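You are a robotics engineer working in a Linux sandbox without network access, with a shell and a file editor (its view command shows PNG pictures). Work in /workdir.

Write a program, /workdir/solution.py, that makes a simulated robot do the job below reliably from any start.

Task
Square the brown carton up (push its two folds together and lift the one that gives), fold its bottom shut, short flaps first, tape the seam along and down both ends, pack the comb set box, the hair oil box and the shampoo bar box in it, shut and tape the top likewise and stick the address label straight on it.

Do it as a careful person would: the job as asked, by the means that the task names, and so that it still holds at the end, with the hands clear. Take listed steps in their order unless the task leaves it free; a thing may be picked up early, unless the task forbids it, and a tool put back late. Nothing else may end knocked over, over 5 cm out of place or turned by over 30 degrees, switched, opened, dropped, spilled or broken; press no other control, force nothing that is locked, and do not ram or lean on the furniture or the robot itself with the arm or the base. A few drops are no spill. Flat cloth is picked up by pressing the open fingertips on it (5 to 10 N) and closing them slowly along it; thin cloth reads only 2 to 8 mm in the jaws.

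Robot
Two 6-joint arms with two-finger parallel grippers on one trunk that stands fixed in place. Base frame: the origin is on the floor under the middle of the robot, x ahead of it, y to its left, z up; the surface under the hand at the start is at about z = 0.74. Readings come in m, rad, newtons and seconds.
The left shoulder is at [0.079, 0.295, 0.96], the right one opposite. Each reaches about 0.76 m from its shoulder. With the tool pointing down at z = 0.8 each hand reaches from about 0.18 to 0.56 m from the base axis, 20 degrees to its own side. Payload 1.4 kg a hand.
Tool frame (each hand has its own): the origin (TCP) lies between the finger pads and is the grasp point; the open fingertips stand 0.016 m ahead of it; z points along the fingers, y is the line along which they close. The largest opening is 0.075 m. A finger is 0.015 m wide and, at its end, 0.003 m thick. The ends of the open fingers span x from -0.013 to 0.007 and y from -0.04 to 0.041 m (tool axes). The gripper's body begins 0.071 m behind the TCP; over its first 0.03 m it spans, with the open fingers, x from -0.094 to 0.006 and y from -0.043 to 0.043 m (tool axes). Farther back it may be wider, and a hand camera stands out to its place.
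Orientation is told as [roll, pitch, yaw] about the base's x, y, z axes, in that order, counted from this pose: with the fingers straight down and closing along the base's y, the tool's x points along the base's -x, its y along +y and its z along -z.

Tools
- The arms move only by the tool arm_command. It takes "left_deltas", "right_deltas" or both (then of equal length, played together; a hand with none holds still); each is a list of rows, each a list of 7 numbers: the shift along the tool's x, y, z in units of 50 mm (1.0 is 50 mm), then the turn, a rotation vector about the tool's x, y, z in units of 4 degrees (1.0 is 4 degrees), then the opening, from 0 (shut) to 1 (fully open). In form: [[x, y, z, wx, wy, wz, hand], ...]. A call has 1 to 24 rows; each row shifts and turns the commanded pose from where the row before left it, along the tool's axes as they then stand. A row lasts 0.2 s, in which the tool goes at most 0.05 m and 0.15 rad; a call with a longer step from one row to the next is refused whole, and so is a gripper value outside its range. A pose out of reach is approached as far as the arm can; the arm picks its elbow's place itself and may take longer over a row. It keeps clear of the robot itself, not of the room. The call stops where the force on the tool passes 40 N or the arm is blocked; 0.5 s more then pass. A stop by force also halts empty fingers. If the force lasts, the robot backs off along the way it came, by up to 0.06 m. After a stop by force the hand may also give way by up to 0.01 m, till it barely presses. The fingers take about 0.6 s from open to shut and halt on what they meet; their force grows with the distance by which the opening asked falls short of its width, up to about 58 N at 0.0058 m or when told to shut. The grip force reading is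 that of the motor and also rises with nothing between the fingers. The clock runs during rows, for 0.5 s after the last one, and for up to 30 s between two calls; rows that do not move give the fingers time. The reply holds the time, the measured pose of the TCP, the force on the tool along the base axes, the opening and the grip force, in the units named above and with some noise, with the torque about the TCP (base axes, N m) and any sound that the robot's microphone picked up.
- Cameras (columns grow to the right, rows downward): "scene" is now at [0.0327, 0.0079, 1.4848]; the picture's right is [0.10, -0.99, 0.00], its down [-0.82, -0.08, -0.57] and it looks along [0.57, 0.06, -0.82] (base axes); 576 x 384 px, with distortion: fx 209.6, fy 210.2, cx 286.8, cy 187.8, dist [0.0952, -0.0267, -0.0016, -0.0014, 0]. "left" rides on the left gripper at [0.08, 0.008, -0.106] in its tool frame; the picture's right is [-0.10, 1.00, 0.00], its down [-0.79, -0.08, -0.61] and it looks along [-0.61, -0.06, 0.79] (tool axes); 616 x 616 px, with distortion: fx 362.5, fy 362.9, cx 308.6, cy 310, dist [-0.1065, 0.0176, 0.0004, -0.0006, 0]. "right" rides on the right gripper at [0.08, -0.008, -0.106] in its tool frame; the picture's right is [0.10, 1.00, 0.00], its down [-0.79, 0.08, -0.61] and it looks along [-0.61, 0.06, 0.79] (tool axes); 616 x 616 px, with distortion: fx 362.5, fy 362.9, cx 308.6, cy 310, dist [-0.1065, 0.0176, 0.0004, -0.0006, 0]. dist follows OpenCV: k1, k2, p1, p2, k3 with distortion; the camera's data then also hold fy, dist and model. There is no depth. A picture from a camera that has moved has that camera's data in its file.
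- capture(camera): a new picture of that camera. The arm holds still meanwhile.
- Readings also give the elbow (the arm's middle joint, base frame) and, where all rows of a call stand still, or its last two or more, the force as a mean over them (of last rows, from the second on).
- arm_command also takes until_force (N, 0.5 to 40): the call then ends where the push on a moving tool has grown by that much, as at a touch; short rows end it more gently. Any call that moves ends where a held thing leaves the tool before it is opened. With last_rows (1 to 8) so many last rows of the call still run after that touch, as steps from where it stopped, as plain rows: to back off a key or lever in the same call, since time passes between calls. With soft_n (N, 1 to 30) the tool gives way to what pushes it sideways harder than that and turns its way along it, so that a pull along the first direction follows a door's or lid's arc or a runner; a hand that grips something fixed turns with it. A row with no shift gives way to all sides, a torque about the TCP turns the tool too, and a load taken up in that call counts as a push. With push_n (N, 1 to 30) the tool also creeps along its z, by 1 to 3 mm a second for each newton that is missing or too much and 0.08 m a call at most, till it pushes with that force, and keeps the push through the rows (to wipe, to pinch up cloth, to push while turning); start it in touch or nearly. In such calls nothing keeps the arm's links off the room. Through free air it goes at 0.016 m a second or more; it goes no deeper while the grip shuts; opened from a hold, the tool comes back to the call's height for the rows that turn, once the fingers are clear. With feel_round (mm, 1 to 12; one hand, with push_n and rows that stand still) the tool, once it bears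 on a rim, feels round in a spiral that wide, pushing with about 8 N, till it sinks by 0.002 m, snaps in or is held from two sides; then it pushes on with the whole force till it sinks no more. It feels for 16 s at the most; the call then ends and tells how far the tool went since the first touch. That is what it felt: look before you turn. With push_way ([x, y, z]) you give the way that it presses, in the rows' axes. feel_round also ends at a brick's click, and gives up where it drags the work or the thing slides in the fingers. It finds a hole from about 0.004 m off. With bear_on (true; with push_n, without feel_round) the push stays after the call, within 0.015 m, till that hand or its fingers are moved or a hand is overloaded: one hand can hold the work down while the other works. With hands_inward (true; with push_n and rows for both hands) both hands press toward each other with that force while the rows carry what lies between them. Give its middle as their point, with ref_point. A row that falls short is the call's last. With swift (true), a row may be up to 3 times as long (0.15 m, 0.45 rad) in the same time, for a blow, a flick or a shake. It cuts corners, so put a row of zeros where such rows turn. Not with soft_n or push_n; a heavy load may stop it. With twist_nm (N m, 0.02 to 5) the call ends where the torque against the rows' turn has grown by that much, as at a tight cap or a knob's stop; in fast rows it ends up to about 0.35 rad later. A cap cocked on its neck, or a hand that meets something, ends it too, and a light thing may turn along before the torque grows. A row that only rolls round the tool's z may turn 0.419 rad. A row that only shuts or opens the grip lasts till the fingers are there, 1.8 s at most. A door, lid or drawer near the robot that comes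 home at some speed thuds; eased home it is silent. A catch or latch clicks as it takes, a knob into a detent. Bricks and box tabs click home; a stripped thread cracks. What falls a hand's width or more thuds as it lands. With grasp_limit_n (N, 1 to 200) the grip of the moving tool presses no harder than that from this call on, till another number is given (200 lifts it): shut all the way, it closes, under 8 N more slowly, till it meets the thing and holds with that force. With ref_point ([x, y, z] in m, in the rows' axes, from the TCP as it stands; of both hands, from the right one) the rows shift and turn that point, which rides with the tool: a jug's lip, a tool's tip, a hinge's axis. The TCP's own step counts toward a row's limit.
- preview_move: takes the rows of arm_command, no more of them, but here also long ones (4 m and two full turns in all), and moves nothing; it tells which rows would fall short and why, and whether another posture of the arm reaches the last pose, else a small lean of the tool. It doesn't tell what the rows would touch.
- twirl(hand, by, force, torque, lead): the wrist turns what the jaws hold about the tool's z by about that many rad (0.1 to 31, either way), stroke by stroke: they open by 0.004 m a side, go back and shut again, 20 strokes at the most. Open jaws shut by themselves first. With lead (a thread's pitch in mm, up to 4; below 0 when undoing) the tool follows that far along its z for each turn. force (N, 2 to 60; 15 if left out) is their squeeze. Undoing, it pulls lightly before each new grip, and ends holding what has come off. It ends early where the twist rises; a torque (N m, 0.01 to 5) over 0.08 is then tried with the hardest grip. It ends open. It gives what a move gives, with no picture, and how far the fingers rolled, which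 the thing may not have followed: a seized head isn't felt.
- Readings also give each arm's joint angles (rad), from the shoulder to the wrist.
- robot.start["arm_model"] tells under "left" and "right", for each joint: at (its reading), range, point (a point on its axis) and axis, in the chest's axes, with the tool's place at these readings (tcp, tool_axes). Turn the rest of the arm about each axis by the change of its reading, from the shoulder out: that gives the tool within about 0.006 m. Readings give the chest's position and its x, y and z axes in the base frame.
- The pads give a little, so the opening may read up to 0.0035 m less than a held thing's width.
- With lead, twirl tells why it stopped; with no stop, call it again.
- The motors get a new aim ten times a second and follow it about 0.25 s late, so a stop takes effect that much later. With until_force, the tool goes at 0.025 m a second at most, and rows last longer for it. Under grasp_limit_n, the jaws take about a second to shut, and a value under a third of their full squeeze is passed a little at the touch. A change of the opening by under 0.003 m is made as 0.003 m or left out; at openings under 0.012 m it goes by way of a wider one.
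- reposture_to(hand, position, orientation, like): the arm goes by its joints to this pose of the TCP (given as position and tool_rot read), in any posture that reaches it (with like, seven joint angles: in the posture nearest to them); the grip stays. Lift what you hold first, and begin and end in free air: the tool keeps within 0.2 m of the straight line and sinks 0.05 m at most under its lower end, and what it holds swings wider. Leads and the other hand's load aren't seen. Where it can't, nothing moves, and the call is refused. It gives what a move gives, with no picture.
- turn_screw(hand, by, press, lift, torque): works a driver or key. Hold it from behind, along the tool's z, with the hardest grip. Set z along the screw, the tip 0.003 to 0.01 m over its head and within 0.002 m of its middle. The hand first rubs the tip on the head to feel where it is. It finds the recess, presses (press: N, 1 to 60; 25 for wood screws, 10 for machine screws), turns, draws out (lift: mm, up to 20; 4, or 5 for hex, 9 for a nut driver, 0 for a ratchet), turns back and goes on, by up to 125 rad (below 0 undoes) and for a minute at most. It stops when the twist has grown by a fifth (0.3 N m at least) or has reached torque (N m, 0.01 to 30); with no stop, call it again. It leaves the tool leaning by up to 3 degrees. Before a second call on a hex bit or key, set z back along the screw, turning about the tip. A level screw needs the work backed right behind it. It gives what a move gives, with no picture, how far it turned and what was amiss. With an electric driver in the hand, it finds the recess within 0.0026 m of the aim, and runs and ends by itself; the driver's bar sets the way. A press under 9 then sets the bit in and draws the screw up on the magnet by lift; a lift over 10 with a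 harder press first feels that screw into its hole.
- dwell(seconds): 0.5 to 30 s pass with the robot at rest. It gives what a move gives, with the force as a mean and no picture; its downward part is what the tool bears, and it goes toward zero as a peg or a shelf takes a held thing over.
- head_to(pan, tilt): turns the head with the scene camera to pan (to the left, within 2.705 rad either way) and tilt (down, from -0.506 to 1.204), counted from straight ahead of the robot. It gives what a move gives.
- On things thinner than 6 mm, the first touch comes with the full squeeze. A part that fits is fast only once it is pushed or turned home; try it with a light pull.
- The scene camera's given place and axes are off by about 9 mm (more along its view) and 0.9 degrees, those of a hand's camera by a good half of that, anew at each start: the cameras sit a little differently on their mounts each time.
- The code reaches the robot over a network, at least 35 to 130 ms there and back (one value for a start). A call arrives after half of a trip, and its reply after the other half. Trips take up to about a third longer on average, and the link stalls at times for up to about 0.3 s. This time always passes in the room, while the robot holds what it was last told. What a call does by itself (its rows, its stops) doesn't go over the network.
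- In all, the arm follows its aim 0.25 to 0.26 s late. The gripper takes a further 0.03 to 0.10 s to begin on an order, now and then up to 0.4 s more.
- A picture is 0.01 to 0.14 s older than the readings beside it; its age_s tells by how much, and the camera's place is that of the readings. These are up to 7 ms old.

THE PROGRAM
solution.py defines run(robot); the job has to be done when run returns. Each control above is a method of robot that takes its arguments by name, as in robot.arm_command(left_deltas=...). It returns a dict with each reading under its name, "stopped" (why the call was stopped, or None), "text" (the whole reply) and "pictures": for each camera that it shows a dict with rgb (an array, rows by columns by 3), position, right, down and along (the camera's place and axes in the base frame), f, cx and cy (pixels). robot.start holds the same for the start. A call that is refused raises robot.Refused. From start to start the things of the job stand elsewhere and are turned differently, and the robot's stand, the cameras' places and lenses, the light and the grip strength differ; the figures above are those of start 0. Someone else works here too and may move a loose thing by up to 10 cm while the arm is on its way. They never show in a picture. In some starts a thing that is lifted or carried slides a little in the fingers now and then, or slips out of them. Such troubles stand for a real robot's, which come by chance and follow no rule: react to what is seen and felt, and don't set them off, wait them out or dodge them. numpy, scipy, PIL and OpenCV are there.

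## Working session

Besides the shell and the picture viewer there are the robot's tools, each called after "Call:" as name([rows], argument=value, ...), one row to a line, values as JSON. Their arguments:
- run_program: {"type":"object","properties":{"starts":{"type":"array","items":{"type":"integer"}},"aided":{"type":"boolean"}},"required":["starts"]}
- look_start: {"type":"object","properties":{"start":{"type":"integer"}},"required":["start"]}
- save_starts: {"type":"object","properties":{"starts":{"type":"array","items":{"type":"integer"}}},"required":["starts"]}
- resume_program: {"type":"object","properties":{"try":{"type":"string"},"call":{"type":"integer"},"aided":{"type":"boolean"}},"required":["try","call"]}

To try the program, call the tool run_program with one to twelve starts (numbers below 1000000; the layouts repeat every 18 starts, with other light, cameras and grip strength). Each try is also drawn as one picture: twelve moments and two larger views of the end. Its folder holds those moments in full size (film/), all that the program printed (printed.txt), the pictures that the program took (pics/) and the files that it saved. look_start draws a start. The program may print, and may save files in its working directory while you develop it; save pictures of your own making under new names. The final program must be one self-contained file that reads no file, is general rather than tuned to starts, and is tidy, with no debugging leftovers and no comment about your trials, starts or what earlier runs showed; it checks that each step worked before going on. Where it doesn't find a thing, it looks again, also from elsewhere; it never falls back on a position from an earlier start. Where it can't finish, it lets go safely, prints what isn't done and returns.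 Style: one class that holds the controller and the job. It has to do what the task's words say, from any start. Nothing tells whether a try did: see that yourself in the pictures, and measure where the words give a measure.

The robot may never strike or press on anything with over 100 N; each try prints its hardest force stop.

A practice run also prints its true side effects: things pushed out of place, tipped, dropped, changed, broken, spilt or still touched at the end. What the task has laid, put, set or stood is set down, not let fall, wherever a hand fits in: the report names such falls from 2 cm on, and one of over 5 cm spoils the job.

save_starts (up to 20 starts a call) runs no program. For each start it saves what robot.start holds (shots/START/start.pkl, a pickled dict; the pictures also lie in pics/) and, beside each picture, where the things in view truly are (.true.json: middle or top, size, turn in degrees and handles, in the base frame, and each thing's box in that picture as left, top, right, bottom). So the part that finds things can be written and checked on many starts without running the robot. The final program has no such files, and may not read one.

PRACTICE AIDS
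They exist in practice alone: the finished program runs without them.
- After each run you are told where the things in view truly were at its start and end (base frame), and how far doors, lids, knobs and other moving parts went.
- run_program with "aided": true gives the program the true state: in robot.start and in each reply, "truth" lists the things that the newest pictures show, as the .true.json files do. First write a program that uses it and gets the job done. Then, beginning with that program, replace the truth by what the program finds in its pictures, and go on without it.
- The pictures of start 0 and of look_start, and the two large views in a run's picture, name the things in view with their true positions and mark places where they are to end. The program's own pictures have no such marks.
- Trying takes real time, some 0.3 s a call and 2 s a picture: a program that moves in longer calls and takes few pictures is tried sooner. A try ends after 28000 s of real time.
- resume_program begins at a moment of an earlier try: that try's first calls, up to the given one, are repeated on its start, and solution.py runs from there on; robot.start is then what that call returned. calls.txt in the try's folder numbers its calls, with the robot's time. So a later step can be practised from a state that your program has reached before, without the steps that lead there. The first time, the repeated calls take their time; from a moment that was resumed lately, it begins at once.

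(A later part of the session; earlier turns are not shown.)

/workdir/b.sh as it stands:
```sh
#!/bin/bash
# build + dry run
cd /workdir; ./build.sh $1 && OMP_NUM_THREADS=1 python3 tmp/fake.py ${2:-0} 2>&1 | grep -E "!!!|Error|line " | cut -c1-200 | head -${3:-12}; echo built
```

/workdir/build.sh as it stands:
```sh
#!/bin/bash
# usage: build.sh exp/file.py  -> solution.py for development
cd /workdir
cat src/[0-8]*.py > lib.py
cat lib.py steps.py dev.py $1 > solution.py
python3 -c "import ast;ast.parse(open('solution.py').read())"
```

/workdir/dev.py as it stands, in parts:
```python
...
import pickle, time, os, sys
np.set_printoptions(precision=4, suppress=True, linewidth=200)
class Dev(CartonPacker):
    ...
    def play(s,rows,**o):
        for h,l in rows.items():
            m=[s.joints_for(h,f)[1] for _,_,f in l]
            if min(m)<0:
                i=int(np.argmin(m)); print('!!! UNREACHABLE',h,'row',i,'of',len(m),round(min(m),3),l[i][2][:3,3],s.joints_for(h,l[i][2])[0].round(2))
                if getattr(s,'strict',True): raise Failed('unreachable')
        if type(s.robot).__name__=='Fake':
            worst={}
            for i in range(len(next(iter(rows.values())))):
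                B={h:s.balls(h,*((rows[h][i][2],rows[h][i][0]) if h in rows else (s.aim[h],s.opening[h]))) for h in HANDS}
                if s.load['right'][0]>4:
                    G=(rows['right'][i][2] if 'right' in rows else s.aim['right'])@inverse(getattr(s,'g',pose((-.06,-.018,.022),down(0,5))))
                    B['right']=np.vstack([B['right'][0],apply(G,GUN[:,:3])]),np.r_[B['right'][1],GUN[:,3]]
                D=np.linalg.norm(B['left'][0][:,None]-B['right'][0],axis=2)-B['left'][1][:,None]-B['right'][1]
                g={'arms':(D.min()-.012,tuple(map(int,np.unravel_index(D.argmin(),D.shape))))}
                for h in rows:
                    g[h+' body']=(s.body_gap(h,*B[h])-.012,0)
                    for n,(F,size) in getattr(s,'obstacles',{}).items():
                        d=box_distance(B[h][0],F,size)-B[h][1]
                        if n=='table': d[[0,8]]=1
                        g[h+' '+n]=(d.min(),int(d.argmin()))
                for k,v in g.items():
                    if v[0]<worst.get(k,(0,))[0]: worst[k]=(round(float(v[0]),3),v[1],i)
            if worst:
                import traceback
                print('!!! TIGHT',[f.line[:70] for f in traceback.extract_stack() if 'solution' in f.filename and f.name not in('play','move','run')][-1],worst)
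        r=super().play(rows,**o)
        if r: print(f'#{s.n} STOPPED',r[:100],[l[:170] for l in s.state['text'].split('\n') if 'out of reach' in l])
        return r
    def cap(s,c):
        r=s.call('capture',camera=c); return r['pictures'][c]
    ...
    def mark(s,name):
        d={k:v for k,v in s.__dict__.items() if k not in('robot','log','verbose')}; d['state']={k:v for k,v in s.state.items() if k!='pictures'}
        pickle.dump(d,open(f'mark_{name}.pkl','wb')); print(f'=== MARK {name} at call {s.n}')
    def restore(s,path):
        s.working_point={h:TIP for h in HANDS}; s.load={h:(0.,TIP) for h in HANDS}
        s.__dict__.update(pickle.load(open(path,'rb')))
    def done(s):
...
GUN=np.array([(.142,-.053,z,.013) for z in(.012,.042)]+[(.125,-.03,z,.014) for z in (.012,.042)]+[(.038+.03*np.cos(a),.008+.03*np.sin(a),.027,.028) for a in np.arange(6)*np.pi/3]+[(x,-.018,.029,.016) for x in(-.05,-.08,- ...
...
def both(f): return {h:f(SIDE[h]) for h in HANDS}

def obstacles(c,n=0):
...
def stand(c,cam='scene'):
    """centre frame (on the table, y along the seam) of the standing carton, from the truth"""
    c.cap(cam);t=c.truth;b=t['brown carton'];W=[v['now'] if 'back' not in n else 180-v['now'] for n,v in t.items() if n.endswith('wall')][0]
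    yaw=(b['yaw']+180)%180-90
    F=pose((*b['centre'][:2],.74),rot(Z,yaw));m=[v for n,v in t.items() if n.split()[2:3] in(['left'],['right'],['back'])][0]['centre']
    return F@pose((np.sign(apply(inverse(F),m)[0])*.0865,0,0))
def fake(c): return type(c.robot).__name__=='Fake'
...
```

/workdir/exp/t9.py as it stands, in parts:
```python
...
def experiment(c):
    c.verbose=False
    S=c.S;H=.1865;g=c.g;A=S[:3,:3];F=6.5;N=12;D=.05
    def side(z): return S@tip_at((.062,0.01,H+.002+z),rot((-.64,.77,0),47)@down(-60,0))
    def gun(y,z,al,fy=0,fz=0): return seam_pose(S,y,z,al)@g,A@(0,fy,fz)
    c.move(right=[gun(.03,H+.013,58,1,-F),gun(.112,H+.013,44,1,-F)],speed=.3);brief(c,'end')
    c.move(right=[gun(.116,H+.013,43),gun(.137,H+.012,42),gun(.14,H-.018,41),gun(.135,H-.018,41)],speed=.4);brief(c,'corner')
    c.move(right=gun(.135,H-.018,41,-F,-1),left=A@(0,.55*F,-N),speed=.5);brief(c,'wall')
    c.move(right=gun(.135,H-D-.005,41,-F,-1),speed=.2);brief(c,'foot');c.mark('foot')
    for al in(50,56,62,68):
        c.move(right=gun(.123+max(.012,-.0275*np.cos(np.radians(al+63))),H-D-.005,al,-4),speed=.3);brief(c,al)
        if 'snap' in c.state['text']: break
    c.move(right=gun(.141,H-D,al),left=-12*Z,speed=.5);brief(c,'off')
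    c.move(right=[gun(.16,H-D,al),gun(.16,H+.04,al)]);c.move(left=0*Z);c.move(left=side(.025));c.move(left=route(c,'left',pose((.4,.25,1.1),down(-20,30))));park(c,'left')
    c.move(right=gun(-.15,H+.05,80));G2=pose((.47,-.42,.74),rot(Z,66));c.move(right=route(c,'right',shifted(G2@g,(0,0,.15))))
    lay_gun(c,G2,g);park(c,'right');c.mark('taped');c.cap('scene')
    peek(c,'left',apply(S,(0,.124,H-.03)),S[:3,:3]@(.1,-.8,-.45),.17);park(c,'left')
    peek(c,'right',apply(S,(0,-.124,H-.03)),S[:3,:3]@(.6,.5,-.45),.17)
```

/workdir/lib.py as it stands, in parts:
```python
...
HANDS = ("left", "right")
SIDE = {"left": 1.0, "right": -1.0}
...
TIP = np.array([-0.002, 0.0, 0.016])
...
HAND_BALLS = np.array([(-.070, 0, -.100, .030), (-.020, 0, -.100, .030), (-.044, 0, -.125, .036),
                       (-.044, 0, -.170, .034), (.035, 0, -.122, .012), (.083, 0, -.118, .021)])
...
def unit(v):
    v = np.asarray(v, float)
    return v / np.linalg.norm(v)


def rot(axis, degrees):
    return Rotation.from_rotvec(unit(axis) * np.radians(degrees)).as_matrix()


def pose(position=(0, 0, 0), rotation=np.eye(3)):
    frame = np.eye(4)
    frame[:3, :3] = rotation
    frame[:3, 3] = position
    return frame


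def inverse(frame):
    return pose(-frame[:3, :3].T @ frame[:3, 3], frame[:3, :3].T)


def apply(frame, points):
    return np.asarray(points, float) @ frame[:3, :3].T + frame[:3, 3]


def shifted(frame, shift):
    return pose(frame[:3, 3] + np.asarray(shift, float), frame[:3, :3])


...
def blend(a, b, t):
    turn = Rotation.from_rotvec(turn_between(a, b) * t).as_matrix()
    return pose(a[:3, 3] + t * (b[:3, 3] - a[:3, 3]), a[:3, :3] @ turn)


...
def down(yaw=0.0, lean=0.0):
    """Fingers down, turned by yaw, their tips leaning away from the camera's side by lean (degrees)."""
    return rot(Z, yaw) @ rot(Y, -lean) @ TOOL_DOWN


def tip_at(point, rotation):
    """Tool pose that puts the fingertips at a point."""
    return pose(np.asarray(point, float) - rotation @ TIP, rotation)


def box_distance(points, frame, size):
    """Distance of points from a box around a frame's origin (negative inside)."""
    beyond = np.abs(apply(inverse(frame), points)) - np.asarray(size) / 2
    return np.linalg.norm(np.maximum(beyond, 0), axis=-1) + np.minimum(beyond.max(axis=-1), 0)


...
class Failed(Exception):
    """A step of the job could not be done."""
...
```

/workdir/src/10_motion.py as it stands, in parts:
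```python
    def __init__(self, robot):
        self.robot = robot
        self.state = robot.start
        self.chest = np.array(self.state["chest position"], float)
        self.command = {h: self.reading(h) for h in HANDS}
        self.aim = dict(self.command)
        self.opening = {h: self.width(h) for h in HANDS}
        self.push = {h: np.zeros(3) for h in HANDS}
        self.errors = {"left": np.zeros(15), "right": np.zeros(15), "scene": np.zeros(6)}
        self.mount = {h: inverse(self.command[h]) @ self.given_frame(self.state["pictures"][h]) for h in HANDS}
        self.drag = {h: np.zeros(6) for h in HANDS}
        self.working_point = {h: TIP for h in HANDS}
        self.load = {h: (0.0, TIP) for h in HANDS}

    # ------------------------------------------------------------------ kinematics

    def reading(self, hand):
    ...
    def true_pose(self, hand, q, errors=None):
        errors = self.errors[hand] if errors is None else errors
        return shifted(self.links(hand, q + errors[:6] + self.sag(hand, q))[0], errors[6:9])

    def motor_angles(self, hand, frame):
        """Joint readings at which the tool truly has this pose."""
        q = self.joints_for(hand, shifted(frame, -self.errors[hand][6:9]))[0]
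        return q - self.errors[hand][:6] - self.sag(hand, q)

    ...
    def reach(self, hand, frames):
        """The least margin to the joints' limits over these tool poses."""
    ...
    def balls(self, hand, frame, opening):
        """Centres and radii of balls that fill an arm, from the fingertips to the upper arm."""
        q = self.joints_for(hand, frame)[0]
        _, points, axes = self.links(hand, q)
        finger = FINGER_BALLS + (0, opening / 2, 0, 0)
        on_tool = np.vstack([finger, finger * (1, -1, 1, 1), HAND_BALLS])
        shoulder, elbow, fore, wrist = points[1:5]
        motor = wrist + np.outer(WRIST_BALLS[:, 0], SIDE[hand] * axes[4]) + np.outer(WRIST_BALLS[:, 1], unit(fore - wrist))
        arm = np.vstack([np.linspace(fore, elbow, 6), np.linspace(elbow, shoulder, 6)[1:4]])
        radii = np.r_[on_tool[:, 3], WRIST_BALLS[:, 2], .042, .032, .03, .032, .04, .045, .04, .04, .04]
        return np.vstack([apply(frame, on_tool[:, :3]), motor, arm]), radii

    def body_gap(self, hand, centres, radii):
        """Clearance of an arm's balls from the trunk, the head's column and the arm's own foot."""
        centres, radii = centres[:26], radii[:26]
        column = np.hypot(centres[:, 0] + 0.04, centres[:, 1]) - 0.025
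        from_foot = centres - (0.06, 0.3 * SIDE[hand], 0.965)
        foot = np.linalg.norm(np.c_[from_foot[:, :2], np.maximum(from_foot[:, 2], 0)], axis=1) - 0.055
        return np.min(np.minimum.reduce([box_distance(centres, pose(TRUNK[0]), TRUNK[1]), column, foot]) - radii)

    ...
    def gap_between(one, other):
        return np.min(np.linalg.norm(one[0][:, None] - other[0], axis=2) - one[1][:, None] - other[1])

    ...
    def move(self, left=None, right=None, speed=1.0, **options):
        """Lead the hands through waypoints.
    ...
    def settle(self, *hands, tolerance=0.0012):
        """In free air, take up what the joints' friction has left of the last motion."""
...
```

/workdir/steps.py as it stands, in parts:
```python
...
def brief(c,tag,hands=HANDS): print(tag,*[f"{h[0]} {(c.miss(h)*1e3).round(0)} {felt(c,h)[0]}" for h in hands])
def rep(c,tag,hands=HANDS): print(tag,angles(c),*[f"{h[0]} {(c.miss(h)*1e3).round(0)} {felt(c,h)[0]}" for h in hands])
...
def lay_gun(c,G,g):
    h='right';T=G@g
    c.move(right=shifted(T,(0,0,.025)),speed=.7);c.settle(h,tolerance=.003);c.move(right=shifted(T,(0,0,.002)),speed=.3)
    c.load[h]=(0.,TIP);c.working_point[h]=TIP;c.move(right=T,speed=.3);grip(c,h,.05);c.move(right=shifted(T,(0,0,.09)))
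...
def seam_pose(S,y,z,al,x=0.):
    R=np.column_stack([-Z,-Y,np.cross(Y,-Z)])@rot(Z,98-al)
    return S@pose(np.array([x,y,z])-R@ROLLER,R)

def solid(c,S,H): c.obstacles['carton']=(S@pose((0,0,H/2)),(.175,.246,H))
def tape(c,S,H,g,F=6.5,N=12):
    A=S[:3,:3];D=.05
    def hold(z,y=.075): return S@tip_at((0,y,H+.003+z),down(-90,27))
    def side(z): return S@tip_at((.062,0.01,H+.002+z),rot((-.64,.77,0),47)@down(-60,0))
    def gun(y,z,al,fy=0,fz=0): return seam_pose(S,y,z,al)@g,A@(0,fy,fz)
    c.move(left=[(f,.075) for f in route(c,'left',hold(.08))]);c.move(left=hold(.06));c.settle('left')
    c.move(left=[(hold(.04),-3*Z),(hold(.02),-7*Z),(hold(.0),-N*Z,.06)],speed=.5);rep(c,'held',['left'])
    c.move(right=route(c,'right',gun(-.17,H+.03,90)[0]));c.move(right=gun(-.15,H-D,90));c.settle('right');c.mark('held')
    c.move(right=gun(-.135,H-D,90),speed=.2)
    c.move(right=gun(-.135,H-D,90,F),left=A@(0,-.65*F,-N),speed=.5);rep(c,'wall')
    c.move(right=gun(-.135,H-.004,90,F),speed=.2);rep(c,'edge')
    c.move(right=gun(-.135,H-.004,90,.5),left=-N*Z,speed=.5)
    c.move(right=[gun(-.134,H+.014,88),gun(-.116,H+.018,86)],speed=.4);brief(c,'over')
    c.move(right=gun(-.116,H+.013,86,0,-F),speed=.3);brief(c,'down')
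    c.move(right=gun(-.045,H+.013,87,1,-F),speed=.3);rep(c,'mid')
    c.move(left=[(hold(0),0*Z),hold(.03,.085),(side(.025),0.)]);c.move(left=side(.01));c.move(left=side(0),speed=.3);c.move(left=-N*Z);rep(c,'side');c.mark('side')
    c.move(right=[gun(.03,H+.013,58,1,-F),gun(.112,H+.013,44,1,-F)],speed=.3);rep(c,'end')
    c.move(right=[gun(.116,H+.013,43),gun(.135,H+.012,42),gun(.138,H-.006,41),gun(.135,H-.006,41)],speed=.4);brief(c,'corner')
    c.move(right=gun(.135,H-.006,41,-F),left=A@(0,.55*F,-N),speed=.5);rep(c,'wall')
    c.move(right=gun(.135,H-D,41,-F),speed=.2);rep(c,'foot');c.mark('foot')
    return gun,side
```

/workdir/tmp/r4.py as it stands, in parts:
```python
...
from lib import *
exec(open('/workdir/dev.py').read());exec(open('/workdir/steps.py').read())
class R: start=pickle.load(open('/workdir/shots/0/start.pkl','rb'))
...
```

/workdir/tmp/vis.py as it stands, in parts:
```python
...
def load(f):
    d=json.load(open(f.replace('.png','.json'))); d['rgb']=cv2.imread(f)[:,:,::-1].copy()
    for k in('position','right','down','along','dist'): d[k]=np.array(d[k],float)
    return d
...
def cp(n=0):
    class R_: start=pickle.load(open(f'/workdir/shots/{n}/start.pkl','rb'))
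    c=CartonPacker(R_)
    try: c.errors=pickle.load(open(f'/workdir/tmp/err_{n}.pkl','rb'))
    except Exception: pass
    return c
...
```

View /workdir/start0/pics/000_scene.png

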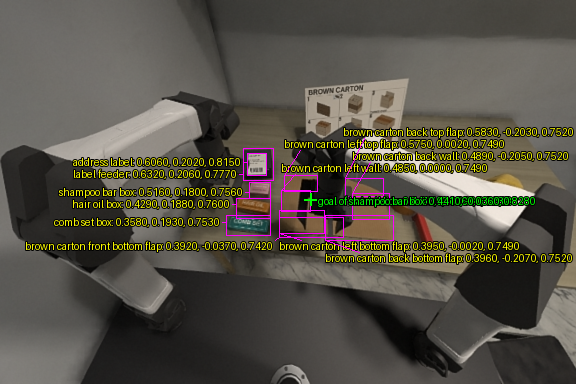

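```bash
cd /workdir
python3 - <<'E'
import re
p='src/10_motion.py';s=open(p).read()
s=s.replace('''        on_tool = np.vstack([finger, finger * (1, -1, 1, 1), HAND_BALLS])
''','''        on_tool = np.vstack([finger, finger * (1, -1, 1, 1), HAND_BALLS, self.carried[hand]])
''')
s=s.replace('''        centres, radii = centres[:26], radii[:26]
''','''        centres, radii = centres[:-8], radii[:-8]
''')
s=s.replace('''        self.load = {h: (0.0, TIP) for h in HANDS}
''','''        self.load = {h: (0.0, TIP) for h in HANDS}
        self.carried = {h: np.zeros((0, 4)) for h in HANDS}
        self.obstacles = {}
''')
open(p,'w').write(s)
p='dev.py';s=open(p).read()
a=s.index("                if s.load['right'][0]>4:");b=s.index("                D=np.linalg.norm(B['left']")
s=s[:a]+s[b:]
s=s.replace("s.load={h:(0.,TIP) for h in HANDS}\n","s.load={h:(0.,TIP) for h in HANDS}; s.carried={h:np.zeros((0,4)) for h in HANDS}\n")
open(p,'w').write(s)
E
cat > src/15_travel.py <<'E'

    # ------------------------------------------------------------------ ways through free air

    def gaps(self, hand, frame, opening, other):
        """Clearances of an arm from the other arm's balls, from the robot's body and from each known obstacle."""
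        centres, radii = self.balls(hand, frame, opening)
        return np.array([self.gap_between((centres, radii), other) - 0.012, self.body_gap(hand, centres, radii) - 0.012]
                        + [np.min(box_distance(centres, *box) - radii) for box in self.obstacles.values()])

    def other_arm(self, hand):
        other = HANDS[hand == "left"]
        return self.balls(other, self.aim[other], self.opening[other])

    def by_joints(self, hand, start, goal):
        """Tool poses on the way that turns every joint evenly."""
        a, b = self.motor_angles(hand, start), self.motor_angles(hand, goal)
        count = int(np.abs(a - b).max() / 0.095) + 1
        return [self.true_pose(hand, a + (b - a) * t) for t in np.arange(1, count) / count] + [goal]

    def way(self, hand, goal, opening):
        """Tool poses that lead to a goal clear of everything known, or None."""
        start, other = self.aim[hand], self.other_arm(hand)
        ends = [self.gaps(hand, f, opening, other) for f in (start, goal)]
        needed = np.minimum(np.minimum(*ends), 0.025) - 0.003
        home = -0.06 * unit((start[:3, 3] + goal[:3, 3]) / 2 - (0.06, 0.3 * SIDE[hand], 1.2))
        detours = [()] + [(shifted(start, a * Z + c * home), shifted(goal, b * Z + c * home))
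                          for c in (0, 1) for a, b in sorted(itertools.product((0, 0.05, 0.1, 0.17), repeat=2), key=sum)]
        detours += [(shifted(start, a * Z), self.rest_pose(hand), shifted(goal, b * Z))
                    for a, b in itertools.product((0, 0.08), repeat=2)]
        for detour in detours:
            if self.reach(hand, detour) < 0.01:
                continue
            stops = (start, *detour, goal)
            path = [f for a, b in zip(stops, stops[1:]) if not np.allclose(a, b) for f in self.by_joints(hand, a, b)]
            if all(np.all(self.gaps(hand, f, opening, other) > needed) for f in path):
                return path or [goal]
        return None

    def travel(self, hand, goal, opening=None):
        """Go to a pose through free air."""
        opening = self.opening[hand] if opening is None else opening
        path = self.way(hand, goal, max(opening, self.opening[hand]))
        if path is None:
            raise Failed(f"the {hand} arm finds no free way")
        stopped = self.move(**{hand: [(f, opening) for f in path]}, speed=1.25)
        if stopped:
            raise Failed(f"the {hand} arm was stopped on its way ({stopped})")

    @staticmethod
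    def rest_pose(hand):
        return pose((0.27, 0.31 * SIDE[hand], 1.06), down(0, 15))
E
python3 - <<'E'
p='/workdir/steps.py';s=open(p).read()
a=s.index("    c.move(right=[gun(.116,H+.013,43),gun(.135,H+.012,42)")
s=s[:a]+'''    c.move(right=[gun(.116,H+.013,43),gun(.137,H+.012,42),gun(.14,H-.018,41),gun(.135,H-.018,41)],speed=.4);brief(c,'corner')
    c.move(right=gun(.135,H-.018,41,-F,-1),left=A@(0,.55*F,-N),speed=.5);brief(c,'wall')
    c.move(right=gun(.135,H-D-.005,41,-F,-1),speed=.2);brief(c,'foot');c.mark('foot')
    cut(c,S,H,g)
def cut(c,S,H,g,N=12):
    A=S[:3,:3];D=.05
    def side(z): return S@tip_at((.062,0.01,H+.002+z),rot((-.64,.77,0),47)@down(-60,0))
    def gun(y,z,al,fy=0,fz=0): return seam_pose(S,y,z,al)@g,A@(0,fy,fz)
    for al in(56,62,68):
        c.move(right=gun(.123+max(.012,-.0275*np.cos(np.radians(al+63))),H-D-.005,al,-4),speed=.3);brief(c,al)
        if 'snap' in c.state['text']: break
    c.move(right=gun(.141,H-D,al),left=-N*Z,speed=.5);brief(c,'off')
    c.move(right=[gun(.16,H-D,al),gun(.16,H+.05,al)]);c.move(left=0*Z);c.move(left=side(.025));rep(c,'clear',[])
    solid(c,S,H);c.travel('left',c.rest_pose('left'));rep(c,'left away',[])
def carry_gun(c,g): c.carried['right']=np.c_[apply(inverse(g),GUN[:,:3]),GUN[:,3]]
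def flip2(c,S,S2,N=5.):
    """roll away from the robot, held between two fingertips"""
    P=np.array([-.068,.107])
    def at(t,pivot):
        r=rot(Y,t)@(P[0]-.0865,0,P[1]-(.1865 if t>90 else 0))
        return r[0]+pivot,r[2]
    def tips(F,x,z,out=0.,f=0.,fz=0.):
        return both(lambda s:(F@tip_at((x,s*(.1235+out),z),rot(Y,-15)@rot(X,-42*s)@down(0,0)),F[:3,:3]@(0,-s*f,fz)))
    def go(L,**k): c.move(**{h:[w[h] for w in L] for h in HANDS},**k)
    for h in HANDS: c.travel(h,tips(S,*P,.035)[h][0],0.)
    del c.obstacles['carton']
    go([tips(S,*P,.015)]);c.settle(*HANDS);go([tips(S,*P,.002)],speed=.3);go([tips(S,*P,.002,N)],speed=.5);rep(c,'clamped');c.mark('clamped')
    go([tips(blend(S,S2,t),P[0],P[1]+.004,.002,N) for t in(.25,.5,.75,1)],speed=.5);rep(c,'yawed')
    go([tips(S2,*at(t,p),.002,N) for t,p in((10,.06),(20,.03),(30,0),(40,-.03))],speed=.5);rep(c,'40')
    go([tips(S2,*at(t,-.03),.002,N,-.5) for t in(50,60,70,80,88)],speed=.5);rep(c,'88')
    go([tips(S2,*at(98,p),.002,N) for p in(.14,.02)],speed=.5);rep(c,'98')
    go([tips(S2,*at(t,.02),.002,N,-.7) for t in(108,118,128,138)],speed=.5);rep(c,'138')
    go([tips(S2,*at(t,p),.002,N) for t,p in((150,-.01),(165,-.05),(180,-.0865))],speed=.5);rep(c,'180')
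    x,z=at(180,-.0865)
    go([tips(S2,x,z,.002)],speed=.5);go([tips(S2,x,z,.03)]);rep(c,'free')
    solid(c,S2,.19)
    for h in HANDS: c.travel(h,c.rest_pose(h))
'''
open(p,'w').write(s)
E
cat > exp/u1.py <<'E'
RESUME='058_start0 foot'
def experiment(c):
    c.verbose=False
    S=c.S;H=.1865;g=c.g;carry_gun(c,g)
    for k in('roll','head','handle'): c.obstacles.pop(k,None)
    print(c.obstacles.keys(),S[:3,3])
    cut(c,S,H,g)
    G2=pose((.47,-.42,.74),rot(Z,66));c.travel('right',shifted(G2@g,(0,0,.06)));rep(c,'gun away',[])
    c.carried['right']=np.zeros((0,4));lay_gun(c,G2,g);c.obstacles['gun']=(G2@pose((0,0,.027)),(.31,.13,.054));c.travel('right',c.rest_pose('right'));c.mark('taped')
    if not fake(c): S=stand(c)
    flip2(c,S,pose((.41,-.05,.74),rot(Z,5)))
    c.cap('scene');c.mark('upright')
E
./b.sh exp/u1.py
```

```text
  File "/workdir/tmp/fake.py", line 20, in <module>
  File "/workdir/solution.py", line 677, in run
  File "/workdir/solution.py", line 751, in experiment
  File "/workdir/solution.py", line 352, in travel
built
```

```bash
cd /workdir && python3 tmp/fake.py 0 2>&1 | tail -12 | cut -c1-200
```

```text
  File "/workdir/tmp/fake.py", line 20, in <module>
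    g['run'](Fake(int(sys.argv[1]) if len(sys.argv)>1 else 0))
    ~~~~~~~~^^^^^^^^^^^^^^^^^^^^^^^^^^^^^^^^^^^^^^^^^^^^^^^^^^
  File "/workdir/solution.py", line 677, in run
    try: experiment(c)
         ~~~~~~~~~~^^^
  File "/workdir/solution.py", line 751, in experiment
    G2=pose((.47,-.42,.74),rot(Z,66));c.travel('right',shifted(G2@g,(0,0,.06)));rep(c,'gun away',[])
                                      ~~~~~~~~^^^^^^^^^^^^^^^^^^^^^^^^^^^^^^^^^
  File "/workdir/solution.py", line 352, in travel
    raise Failed(f"the {hand} arm finds no free way")
<run_path>.Failed: the right arm finds no free way
```

```bash
cd /workdir && python3 - <<'E'
p='dev.py';s=open(p).read()
s=s.replace("    def cap(s,c):",'''    def way(s,h,goal,op):
        r=super().way(h,goal,op)
        if r is None:
            o=s.other_arm(h);P=s.by_joints(h,s.aim[h],goal);G=np.array([s.gaps(h,f,op,o) for f in [s.aim[h]]+P])
            print('!!! NO WAY',h,{k:(G[0,i].round(3),G[:,i].min().round(3),G[-1,i].round(3)) for i,k in enumerate(['arms','body',*s.obstacles]) if G[:,i].min()<.025},s.reach(h,[s.aim[h]]),s.reach(h,[goal]))
        return r
    def cap(s,c):''').replace("np.set_printoptions(precision=4, suppress=True, linewidth=200)","np.set_printoptions(precision=4, suppress=True, linewidth=200, legacy='1.25')")
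open(p,'w').write(s)
E
./b.sh exp/u1.py
```

```text
!!! NO WAY right {'carton': (0.049, -0.096, 0.114)} 0.8460549674865523 0.5111576817047765
  File "/workdir/tmp/fake.py", line 20, in <module>
  File "/workdir/solution.py", line 683, in run
  File "/workdir/solution.py", line 757, in experiment
  File "/workdir/solution.py", line 352, in travel
built
```

```bash
cd /workdir && python3 - <<'E'
p='src/15_travel.py';s=open(p).read()
a=s.index("    def way(");b=s.index("    def travel(")
s=s[:a]+'''    def way(self, hand, goal, opening):
        """Tool poses that lead to a goal clear of everything known, or None."""
        other = self.other_arm(hand)
        ends = [self.gaps(hand, f, opening, other) for f in (self.aim[hand], goal)]
        needed = np.minimum(np.minimum(*ends), 0.025) - 0.003
        sideways = [np.zeros(3)] + [rot(Z, a) @ X for a in range(0, 360, 90)]
        dodges = [size * unit(side + up * Z) for size in (0.03, 0.06, 0.1, 0.15, 0.21)
                  for up in (1, 0.01) for side in sideways[up < 1:]]

        def spare(frame):
            return np.min(self.gaps(hand, frame, opening, other) - needed)

        def between(start, end, depth):
            path = self.by_joints(hand, start, end)
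            spares = [spare(f) for f in path]
            if min(spares) > 0:
                return path
            stops = (shifted(path[int(np.argmin(spares))], dodge) for dodge in dodges if depth)
            for stop in itertools.islice((f for f in stops if self.reach(hand, [f]) > 0.03 and spare(f) > 0.002), 3):
                first = between(start, stop, depth - 1)
                second = first and between(stop, end, depth - 1)
                if second:
                    return first + second
            return None

        return between(self.aim[hand], goal, 3)

'''+s[b:]
open(p,'w').write(s)
E
time ./b.sh exp/u1.py
```

```text
!!! NO WAY right {'carton': (0.196, 0.003, 0.013)} 0.11159224391035116 -0.6187722848630783
  File "/workdir/tmp/fake.py", line 20, in <module>
  File "/workdir/solution.py", line 691, in run
  File "/workdir/solution.py", line 768, in experiment
  File "/workdir/solution.py", line 599, in flip2
  File "/workdir/solution.py", line 360, in travel
built
real	0m1.212s
user	0m1.145s
sys	0m0.060s
```

```bash
cd /workdir && cat > tmp/r7.py <<'E'
import sys;sys.path.insert(0,'/workdir/tmp')
from vis import *
c=cp();c.errors={k:v*0 for k,v in c.errors.items()}
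def test(h,F,x,z,lam,lean,d):
    s=SIDE[h];T=F@tip_at((x,s*.1235,z),rot(Y,-lam)@rot(X,-lean*s)@down(d,0))
    m=c.reach(h,[T]);B=c.balls(h,T,0.);L=apply(inverse(F),B[0])
    near=np.hypot(L[:,0]-x,L[:,2]-z)<.2;near[[0,1,8,9]]=False
    g=np.min((s*L[:,1]-B[1]-.1235)[near])
    return m,g,c.body_gap(h,*B)
for h in HANDS:
  for name,W in(('yaw47',[(pose((cx,-.075,.74),rot(Z,47)),-.068,.107) for cx in(.38,.43)]),('yaw25',[(pose((cx,-.06,.74),rot(Z,25)),-.068,.107) for cx in(.38,.43)]),('roll',[(pose((.41,-.04,.74),rot(Z,5)),x,z) for x,z in((-.068,.107),(-.09,.185),(.08,.16),(-.04,.17),(.07,.08))])):
    R=[]
    for lam in range(-15,61,15):
        for lean in(25,30,35,40,45,50):
            for d in range(-90,91,15):
                v=np.min([test(h,*w,lam,lean,d) for w in W],axis=0)
                if v[1]>.004 and v[2]>.02: R.append((round(v[0],2),lam,lean,d,round(v[1],3)))
    R.sort(reverse=True);print(h,name,len([r for r in R if r[0]>.05]),[tuple(map(float,r)) for r in R[:7]])
E
python3 tmp/r7.py
```

```text
left yaw47 17 [(0.48, 0.0, 45.0, -15.0, 0.006), (0.41, -15.0, 45.0, -15.0, 0.006), (0.4, 0.0, 50.0, -15.0, 0.009), (0.37, -15.0, 50.0, -30.0, 0.005), (0.36, 15.0, 50.0, 0.0, 0.013), (0.33, -15.0, 50.0, -15.0, 0.009), (0.32, 15.0, 45.0, 0.0, 0.011)]
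left yaw25 65 [(0.65, -15.0, 35.0, 0.0, 0.006), (0.6, -15.0, 35.0, 15.0, 0.007), (0.56, 0.0, 35.0, 0.0, 0.006), (0.56, -15.0, 40.0, 0.0, 0.008), (0.52, 0.0, 35.0, 15.0, 0.007), (0.51, -15.0, 45.0, -15.0, 0.006), (0.51, -15.0, 40.0, 15.0, 0.011)]
left roll 119 [(0.74, 0.0, 45.0, 45.0, 0.019), (0.73, 0.0, 45.0, 30.0, 0.017), (0.71, 15.0, 35.0, 0.0, 0.006), (0.71, 0.0, 45.0, 15.0, 0.015), (0.7, 0.0, 50.0, 0.0, 0.013), (0.7, 0.0, 50.0, -15.0, 0.009), (0.7, 0.0, 50.0, -30.0, 0.005)]
right yaw47 25 [(0.54, 45.0, 30.0, -30.0, 0.006), (0.41, 60.0, 30.0, -30.0, 0.006), (0.4, 60.0, 35.0, -45.0, 0.007), (0.39, 60.0, 35.0, 0.0, 0.006), (0.39, 60.0, 35.0, -15.0, 0.007), (0.39, 60.0, 35.0, -30.0, 0.009), (0.39, 45.0, 35.0, 0.0, 0.006)]
right yaw25 127 [(0.83, 30.0, 30.0, -30.0, 0.006), (0.76, 30.0, 35.0, 0.0, 0.006), (0.76, 30.0, 35.0, -15.0, 0.007), (0.76, 30.0, 35.0, -30.0, 0.009), (0.76, 30.0, 35.0, -45.0, 0.007), (0.69, 45.0, 30.0, -30.0, 0.006), (0.69, 30.0, 40.0, 0.0, 0.008)]
right roll 134 [(0.7, 15.0, 45.0, -75.0, 0.016), (0.69, 15.0, 40.0, -60.0, 0.009), (0.67, 15.0, 45.0, -60.0, 0.021), (0.67, 15.0, 35.0, -45.0, 0.007), (0.66, 15.0, 45.0, -90.0, 0.014), (0.66, 15.0, 40.0, -45.0, 0.016), (0.65, 30.0, 45.0, -15.0, 0.015)]
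```

```bash
cd /workdir && python3 - <<'E'
p='steps.py';s=open(p).read()
s=s.replace("rot(Y,-15)@rot(X,-42*s)@down(0,0)),F","rot(X,-45)@down(-12,0) if s>0 else rot(Y,-50)@rot(X,36)@down(-25,0)),F")
open(p,'w').write(s)
E
./b.sh exp/u1.py
```

```text
built
```

Call:
resume_program(try="058_start0", call=209, aided=true)

```text
start 0: the program crashed; ended at 309 s after 9 calls; force stops 0; side effects: post gun is still touched; picture: runs/059_start0/film.png
truly, at the start (base frame, m): brown carton middle [0.486, -0.035, 0.742], turned -89.0 degrees; comb set box middle [0.358, 0.193, 0.753], turned -91.0 degrees; brown carton inside top [0.441, -0.036, 0.828], turned -89.0 degrees; hair oil box middle [0.429, 0.188, 0.76], turned -95.0 degrees; shampoo bar box middle [0.516, 0.18, 0.756], turned -90.0 degrees; address label middle [0.606, 0.202, 0.815], turned -81.0 degrees; brown carton left bottom flap middle [0.395, -0.002, 0.749], turned to 0.0 degrees (shut 90.0, open 0.0); brown carton front bottom flap middle [0.392, -0.037, 0.742], turned to 0.0 degrees (shut 90.0, open 0.0); brown carton back bottom flap middle [0.396, -0.207, 0.752], turned to 0.0 degrees (shut 90.0, open 0.0); brown carton left wall middle [0.485, 0.0, 0.749], turned to 2.0 degrees (shut 90.0, open 0.0); brown carton back wall middle [0.489, -0.205, 0.752], turned to 178.0 degrees (shut 90.0, open 0.0); label feeder middle [0.632, 0.206, 0.777], turned -81.0 degrees; brown carton left top flap middle [0.575, 0.002, 0.749], turned to 0.0 degrees (shut 90.0, open 0.0); brown carton front top flap middle [0.58, -0.033, 0.742], turned to 0.0 degrees (shut 90.0, open 0.0); brown carton back top flap middle [0.583, -0.203, 0.752], turned to 0.0 degrees (shut 90.0, open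 0.0)
truly, at the end (base frame, m): brown carton middle [0.349, -0.135, 0.876], turned -42.0 degrees; brown carton inside top [0.407, -0.071, 0.921], turned -42.0 degrees; shampoo bar box middle [0.516, 0.18, 0.756], turned -90.0 degrees; address label middle [0.606, 0.202, 0.815], turned -81.0 degrees; red tape gun middle [0.252, 0.066, 1.122], turned -39.0 degrees; brown carton left bottom flap middle [0.349, -0.02, 0.917], turned to 97.9 degrees (shut 90.0, open 0.0); brown carton left wall middle [0.318, 0.01, 0.876], turned to 88.6 degrees (shut 90.0, open 0.0); brown carton front bottom flap middle [0.378, -0.103, 0.927], turned to 90.5 degrees (shut 90.0, open 0.0); brown carton back bottom flap middle [0.439, -0.041, 0.927], turned to 90.3 degrees (shut 90.0, open 0.0); brown carton back wall middle [0.468, -0.009, 0.876], turned to 91.4 degrees (shut 90.0, open 0.0); brown carton left top flap middle [0.318, 0.009, 0.787], turned to 1.1 degrees (shut 90.0, open 0.0)
truly, parts that move: brown carton left bottom flap turns from 90 (shut) to 0 (open) degrees: 0 at the start, 0 to 98.1 on the way, 97.9 at the end; brown carton front bottom flap turns from 90 (shut) to 0 (open) degrees: 0 at the start, 0 to 90.6 on the way, 90.5 at the end; brown carton back bottom flap turns from 90 (shut) to 0 (open) degrees: 0 at the start, 0 to 90.3 on the way, 90.3 at the end; brown carton left wall turns from 90 (shut) to 0 (open) degrees: 2 at the start, 2 to 88.6 on the way, 88.6 at the end; brown carton back wall turns from 90 (shut) to 0 (open) degrees: 178 at the start, 91.4 to 178 on the way, 91.4 at the end; brown carton left top flap turns from 90 (shut) to 0 (open) degrees: 0 at the start, 0 to 1.1 on the way, 1.1 at the end; brown carton front top flap turns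 from 90 (shut) to 0 (open) degrees: 0 at the start, 0 to 2.5 on the way, 2.2 at the end; brown carton back top flap turns from 90 (shut) to 0 (open) degrees: 0 at the start, -0.1 to 0.2 on the way, 0.2 at the end
dict_keys(['comb', 'hair', 'shampoo', 'label', 'table', 'wall', 'leaflet']) [ 0.4069 -0.0697  0.74  ]
56 l [-2.  1. -1.] [ -2.7   2.3 -12.5] r [ 3. -9.  0.] [ 3.6 -2.  -1.1]
   #211 heard: snap
62 l [-2.  1. -1.] [ -2.7   2.3 -12.5] r [ 5. -9.  2.] [ 3.8 -2.  -2.2]
off l [-0. -0. -1.] [ -0.2   0.3 -12.3] r [-0.  4.  2.] [-0.9 -0.5  0.2]
clear W=88.6 bb=90 fb=90 ft=2 lb=98 lt=1 C=[0.349, -0.135, 0.876] -42.0/90
left away W=88.6 bb=90 fb=90 lb=98 lt=1 C=[0.349, -0.135, 0.876] -42.0/90
!!! UNREACHABLE right row 32 of 41 -0.017 [ 0.5219 -0.4359  1.0013] [-0.4   0.91  0.44  1.55  1.42  0.77]
Traceback (most recent call last):
  File "solution.py", line 691, in run
    try: experiment(c)
         ~~~~~~~~~~^^^
  File "solution.py", line 765, in experiment
    G2=pose((.47,-.42,.74),rot(Z,66));c.travel('right',shifted(G2@g,(0,0,.06)));rep(c,'gun away',[])
                                      ~~~~~~~~^^^^^^^^^^^^^^^^^^^^^^^^^^^^^^^^^
  File "solution.py", line 361, in travel
    stopped = self.move(**{hand: [(f, opening) for f in path]}, speed=1.25)
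  File "solution.py", line 255, in move
    return self.play(rows, **options)
           ~~~~~~~~~^^^^^^^^^^^^^^^^^
  File "solution.py", line 645, in play
    if getattr(s,'strict',True): raise Failed('unreachable')
                                 ^^^^^^^^^^^^^^^^^^^^^^^^^^^
<run_path>.Failed: unreachable
```

```bash
cd /workdir && sed -i "s/if getattr(s,'strict',True): raise/if getattr(s,'strict',True) and min(m)<-.1: raise/" dev.py && ./b.sh exp/u1.py
```

```text
built
```

Call:
resume_program(try="058_start0", call=209, aided=true)

```text
start 0: the program ran to its end; ended at 366 s after 47 calls; force stops 0; side effects: none; picture: runs/060_start0/film.png
truly, at the start (base frame, m): brown carton middle [0.486, -0.035, 0.742], turned -89.0 degrees; comb set box middle [0.358, 0.193, 0.753], turned -91.0 degrees; brown carton inside top [0.441, -0.036, 0.828], turned -89.0 degrees; hair oil box middle [0.429, 0.188, 0.76], turned -95.0 degrees; shampoo bar box middle [0.516, 0.18, 0.756], turned -90.0 degrees; address label middle [0.606, 0.202, 0.815], turned -81.0 degrees; brown carton left bottom flap middle [0.395, -0.002, 0.749], turned to 0.0 degrees (shut 90.0, open 0.0); brown carton front bottom flap middle [0.392, -0.037, 0.742], turned to 0.0 degrees (shut 90.0, open 0.0); brown carton back bottom flap middle [0.396, -0.207, 0.752], turned to 0.0 degrees (shut 90.0, open 0.0); brown carton left wall middle [0.485, 0.0, 0.749], turned to 2.0 degrees (shut 90.0, open 0.0); brown carton back wall middle [0.489, -0.205, 0.752], turned to 178.0 degrees (shut 90.0, open 0.0); label feeder middle [0.632, 0.206, 0.777], turned -81.0 degrees; brown carton left top flap middle [0.575, 0.002, 0.749], turned to 0.0 degrees (shut 90.0, open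 0.0); brown carton front top flap middle [0.58, -0.033, 0.742], turned to 0.0 degrees (shut 90.0, open 0.0); brown carton back top flap middle [0.583, -0.203, 0.752], turned to 0.0 degrees (shut 90.0, open 0.0)
truly, at the end (base frame, m): brown carton middle [0.525, -0.039, 0.915], turned -87.0 degrees; comb set box middle [0.358, 0.193, 0.753], turned -91.0 degrees; brown carton inside top [0.569, -0.036, 0.829], turned -87.0 degrees; hair oil box middle [0.429, 0.188, 0.76], turned -95.0 degrees; shampoo bar box middle [0.516, 0.18, 0.756], turned -90.0 degrees; address label middle [0.606, 0.202, 0.815], turned -81.0 degrees; brown carton right top flap middle [0.442, -0.168, 0.829], turned to 0.0 degrees (shut 90.0, open 0.0); brown carton front top flap middle [0.431, -0.044, 0.914], turned to 1.3 degrees (shut 90.0, open 0.0); brown carton left top flap middle [0.428, 0.075, 0.828], turned to 1.1 degrees (shut 90.0, open 0.0); red tape gun middle [0.472, -0.419, 0.769], turned 66.0 degrees; brown carton right wall middle [0.532, -0.162, 0.829], turned to 88.6 degrees (shut 90.0, open 0.0); brown carton left wall middle [0.518, 0.081, 0.828], turned to 88.6 degrees (shut 90.0, open 0.0); brown carton right bottom flap middle [0.571, -0.117, 0.828], turned to 97.4 degrees (shut 90.0, open 0.0); brown carton back top flap middle [0.431, -0.048, 0.743], turned to 1.0 degrees (shut 90.0, open 0.0)
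truly, parts that move: brown carton left bottom flap turns from 90 (shut) to 0 (open) degrees: 0 at the start, 0 to 98.1 on the way, 96.4 at the end; brown carton front bottom flap turns from 90 (shut) to 0 (open) degrees: 0 at the start, 0 to 90.5 on the way, 90.5 at the end; brown carton back bottom flap turns from 90 (shut) to 0 (open) degrees: 0 at the start, 0 to 90.3 on the way, 90.2 at the end; brown carton left wall turns from 90 (shut) to 0 (open) degrees: 2 at the start, 2 to 88.6 on the way, 88.6 at the end; brown carton back wall turns from 90 (shut) to 0 (open) degrees: 178 at the start, 91.4 to 178 on the way, 91.4 at the end; brown carton left top flap turns from 90 (shut) to 0 (open) degrees: 0 at the start, 0 to 1.1 on the way, 1.1 at the end; brown carton front top flap turns from 90 (shut) to 0 (open) degrees: 0 at the start, 0 to 2.3 on the way, 1.3 at the end; brown carton back top flap turns from 90 (shut) to 0 (open) degrees: 0 at the start, 0 to 1 on the way, 1 at the end
dict_keys(['comb', 'hair', 'shampoo', 'label', 'table', 'wall', 'leaflet']) [ 0.4069 -0.0697  0.74  ]
56 l [-2.  1. -1.] [ -2.7   2.3 -12.5] r [ 3. -9.  0.] [ 3.6 -2.  -1.1]
   #211 heard: snap
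62 l [-2.  1. -1.] [ -2.7   2.3 -12.5] r [ 5. -9.  2.] [ 3.8 -2.  -2.2]
off l [-0. -0. -1.] [ -0.2   0.3 -12.3] r [-0.  4.  2.] [-0.9 -0.5  0.2]
clear W=88.6 bb=90 fb=90 ft=2 lb=98 lt=1 C=[0.349, -0.135, 0.876] -42.0/90
left away W=88.6 bb=90 fb=90 lb=98 lt=1 C=[0.349, -0.135, 0.876] -42.0/90
!!! UNREACHABLE right row 32 of 41 -0.017 [ 0.5219 -0.4359  1.0013] [-0.4   0.91  0.44  1.55  1.42  0.77]
gun away W=88.6 bb=90 fb=90 ft=2 lb=98 lt=1 C=[0.349, -0.135, 0.876] -42.0/90
=== MARK taped at call 227
clamped W=88.6 bb=90 fb=90 ft=1 lb=98 lt=1 C=[0.346, -0.132, 0.877] -43.0/90 l [-1.  1. -1.] [ 5.  -5.9 -3. ] r [-1.  3. -1.] [-3.8  2.7  0.7]
=== MARK clamped at call 238
yawed W=88.6 bb=90 fb=90 ft=1 lb=98 rb=100 C=[0.325, -0.054, 0.88] -87.0/91 l [ 0.  1. -2.] [-0.2 -3.5  1.7] r [-3.  3. -1.] [-0.9  3.5  1.1]
40 W=88.6 bb=90 fb=90 ft=1 lb=98 lt=1 C=[0.337, -0.054, 0.955] -87.0/128 l [ 0.  1. -2.] [-0.  -4.   0.8] r [1. 2. 3.] [-3.6  0.6  3.5]
88 W=88.6 bb=90 bt=1 fb=90 ft=1 lb=97 lt=1 C=[0.511, -0.039, 0.915] -89.0/180 l [-0.  1. -2.] [-0.5 -3.8  1. ] r [-4.  3. -1.] [ 0.9  5.4 -1.1]
98 W=88.6 bb=90 bt=1 fb=90 ft=1 lb=97 lt=1 C=[0.401, -0.05, 0.917] -88.0/179 l [-3.  0. -3.] [ 0.7 -5.1 -0.2] r [-5.  2. -4.] [-3.1  1.4  3.7]
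138 W=88.6 bb=90 bt=1 fb=90 ft=1 lb=97 lt=1 C=[0.52, -0.038, 0.916] -89.0/180 l [-2.  1. -5.] [-0.6 -3.3  2.1] r [-5.  4. -5.] [ 0.3  4.8 -0.8]
180 W=88.6 bb=90 bt=1 fb=90 ft=1 lb=96 lt=1 C=[0.524, -0.039, 0.916] -87.0/180 l [ 5. -2.  8.] [ 0.1 -6.4 -3. ] r [ 9.  1. 13.] [ 0.   5.4 -2.6]
free W=88.6 bb=90 bt=1 fb=90 ft=1 lb=96 lt=1 C=[0.525, -0.039, 0.915] -87.0/180 l [-6. -0. -7.] [-0.5  1.9  2.1] r [ 1.  1. -0.] [-2.1 -1.9  1.8]
=== MARK upright at call 256
```

```bash
cd /workdir && python3 - <<'E'
p='steps.py';s=open(p).read()
a=s.index("def flip2(")
s=s[:a]+'''def flip2(c,S,S2,N=5.):
    """roll away from the robot, held between two fingertips"""
    P=np.array([-.066,.164])
    def at(t,pivot):
        r=rot(Y,t)@(P[0]-.0865,0,P[1]-(.1865 if t>90 else 0))
        return r[0]+pivot,r[2]
    def tips(F,x,z,out=0.,f=0.,fz=0.,t=0):
        return both(lambda s:(F@tip_at((x,s*(.1235+out),z),rot(X,-45)@down(-12,0) if s>0 else rot(Y,-np.interp(t,[90,180],[50,15]))@rot(X,36)@down(-25,0)),F[:3,:3]@(0,-s*f,fz)))
    def go(L,**k): c.move(**{h:[w[h] for w in L] for h in HANDS},**k)
    for h in HANDS: c.travel(h,tips(S,*P,.035)[h][0],0.)
    del c.obstacles['carton']
    go([tips(S,*P,.015)]);c.settle(*HANDS);go([tips(S,*P,.002)],speed=.3);go([tips(S,*P,.002,N)],speed=.5);rep(c,'clamped');c.mark('clamped')
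    go([tips(blend(S,S2,t),P[0],P[1]+.004,.002,N) for t in(.25,.5,.75,1)],speed=.5);rep(c,'yawed')
    go([tips(S2,*at(t,p),.002,N) for t,p in((10,.05),(20,.01),(32,-.03))],speed=.5);rep(c,'32')
    go([tips(S2,*at(t,-.03),.002,N,-1) for t in(42,52,62)],speed=.5);rep(c,'62')
    go([tips(S2,*at(t,-.03),.002,N) for t in(72,81,90)],speed=.5);rep(c,'90')
    go([tips(S2,*at(90.01,.01),.002,N)],speed=.5);rep(c,'back')
    go([tips(S2,*at(t,.01),.002,N,-1.5,t) for t in(91,100,110,120,130)],speed=.5);rep(c,'130')
    go([tips(S2,*at(t,p),.002,N,0,t) for t,p in((140,0),(150,-.02),(165,-.05),(180,-.0865))],speed=.5);rep(c,'180')
    x,z=at(180,-.0865)
    go([tips(S2,x,z,.002,t=180)],speed=.5);go([tips(S2,x,z+.01,.03,t=180)]);rep(c,'free')
    solid(c,S2,.19)
    for h in HANDS: c.travel(h,c.rest_pose(h))
'''
open(p,'w').write(s)
E
cat > exp/u2.py <<'E'
RESUME='060_start0 taped'
def experiment(c):
    c.verbose=False
    S=c.S
    flip2(c,S,pose((.41,-.05,.74),rot(Z,5)))
    c.cap('scene');c.mark('upright')
E
./b.sh exp/u2.py
```

```text
built
```

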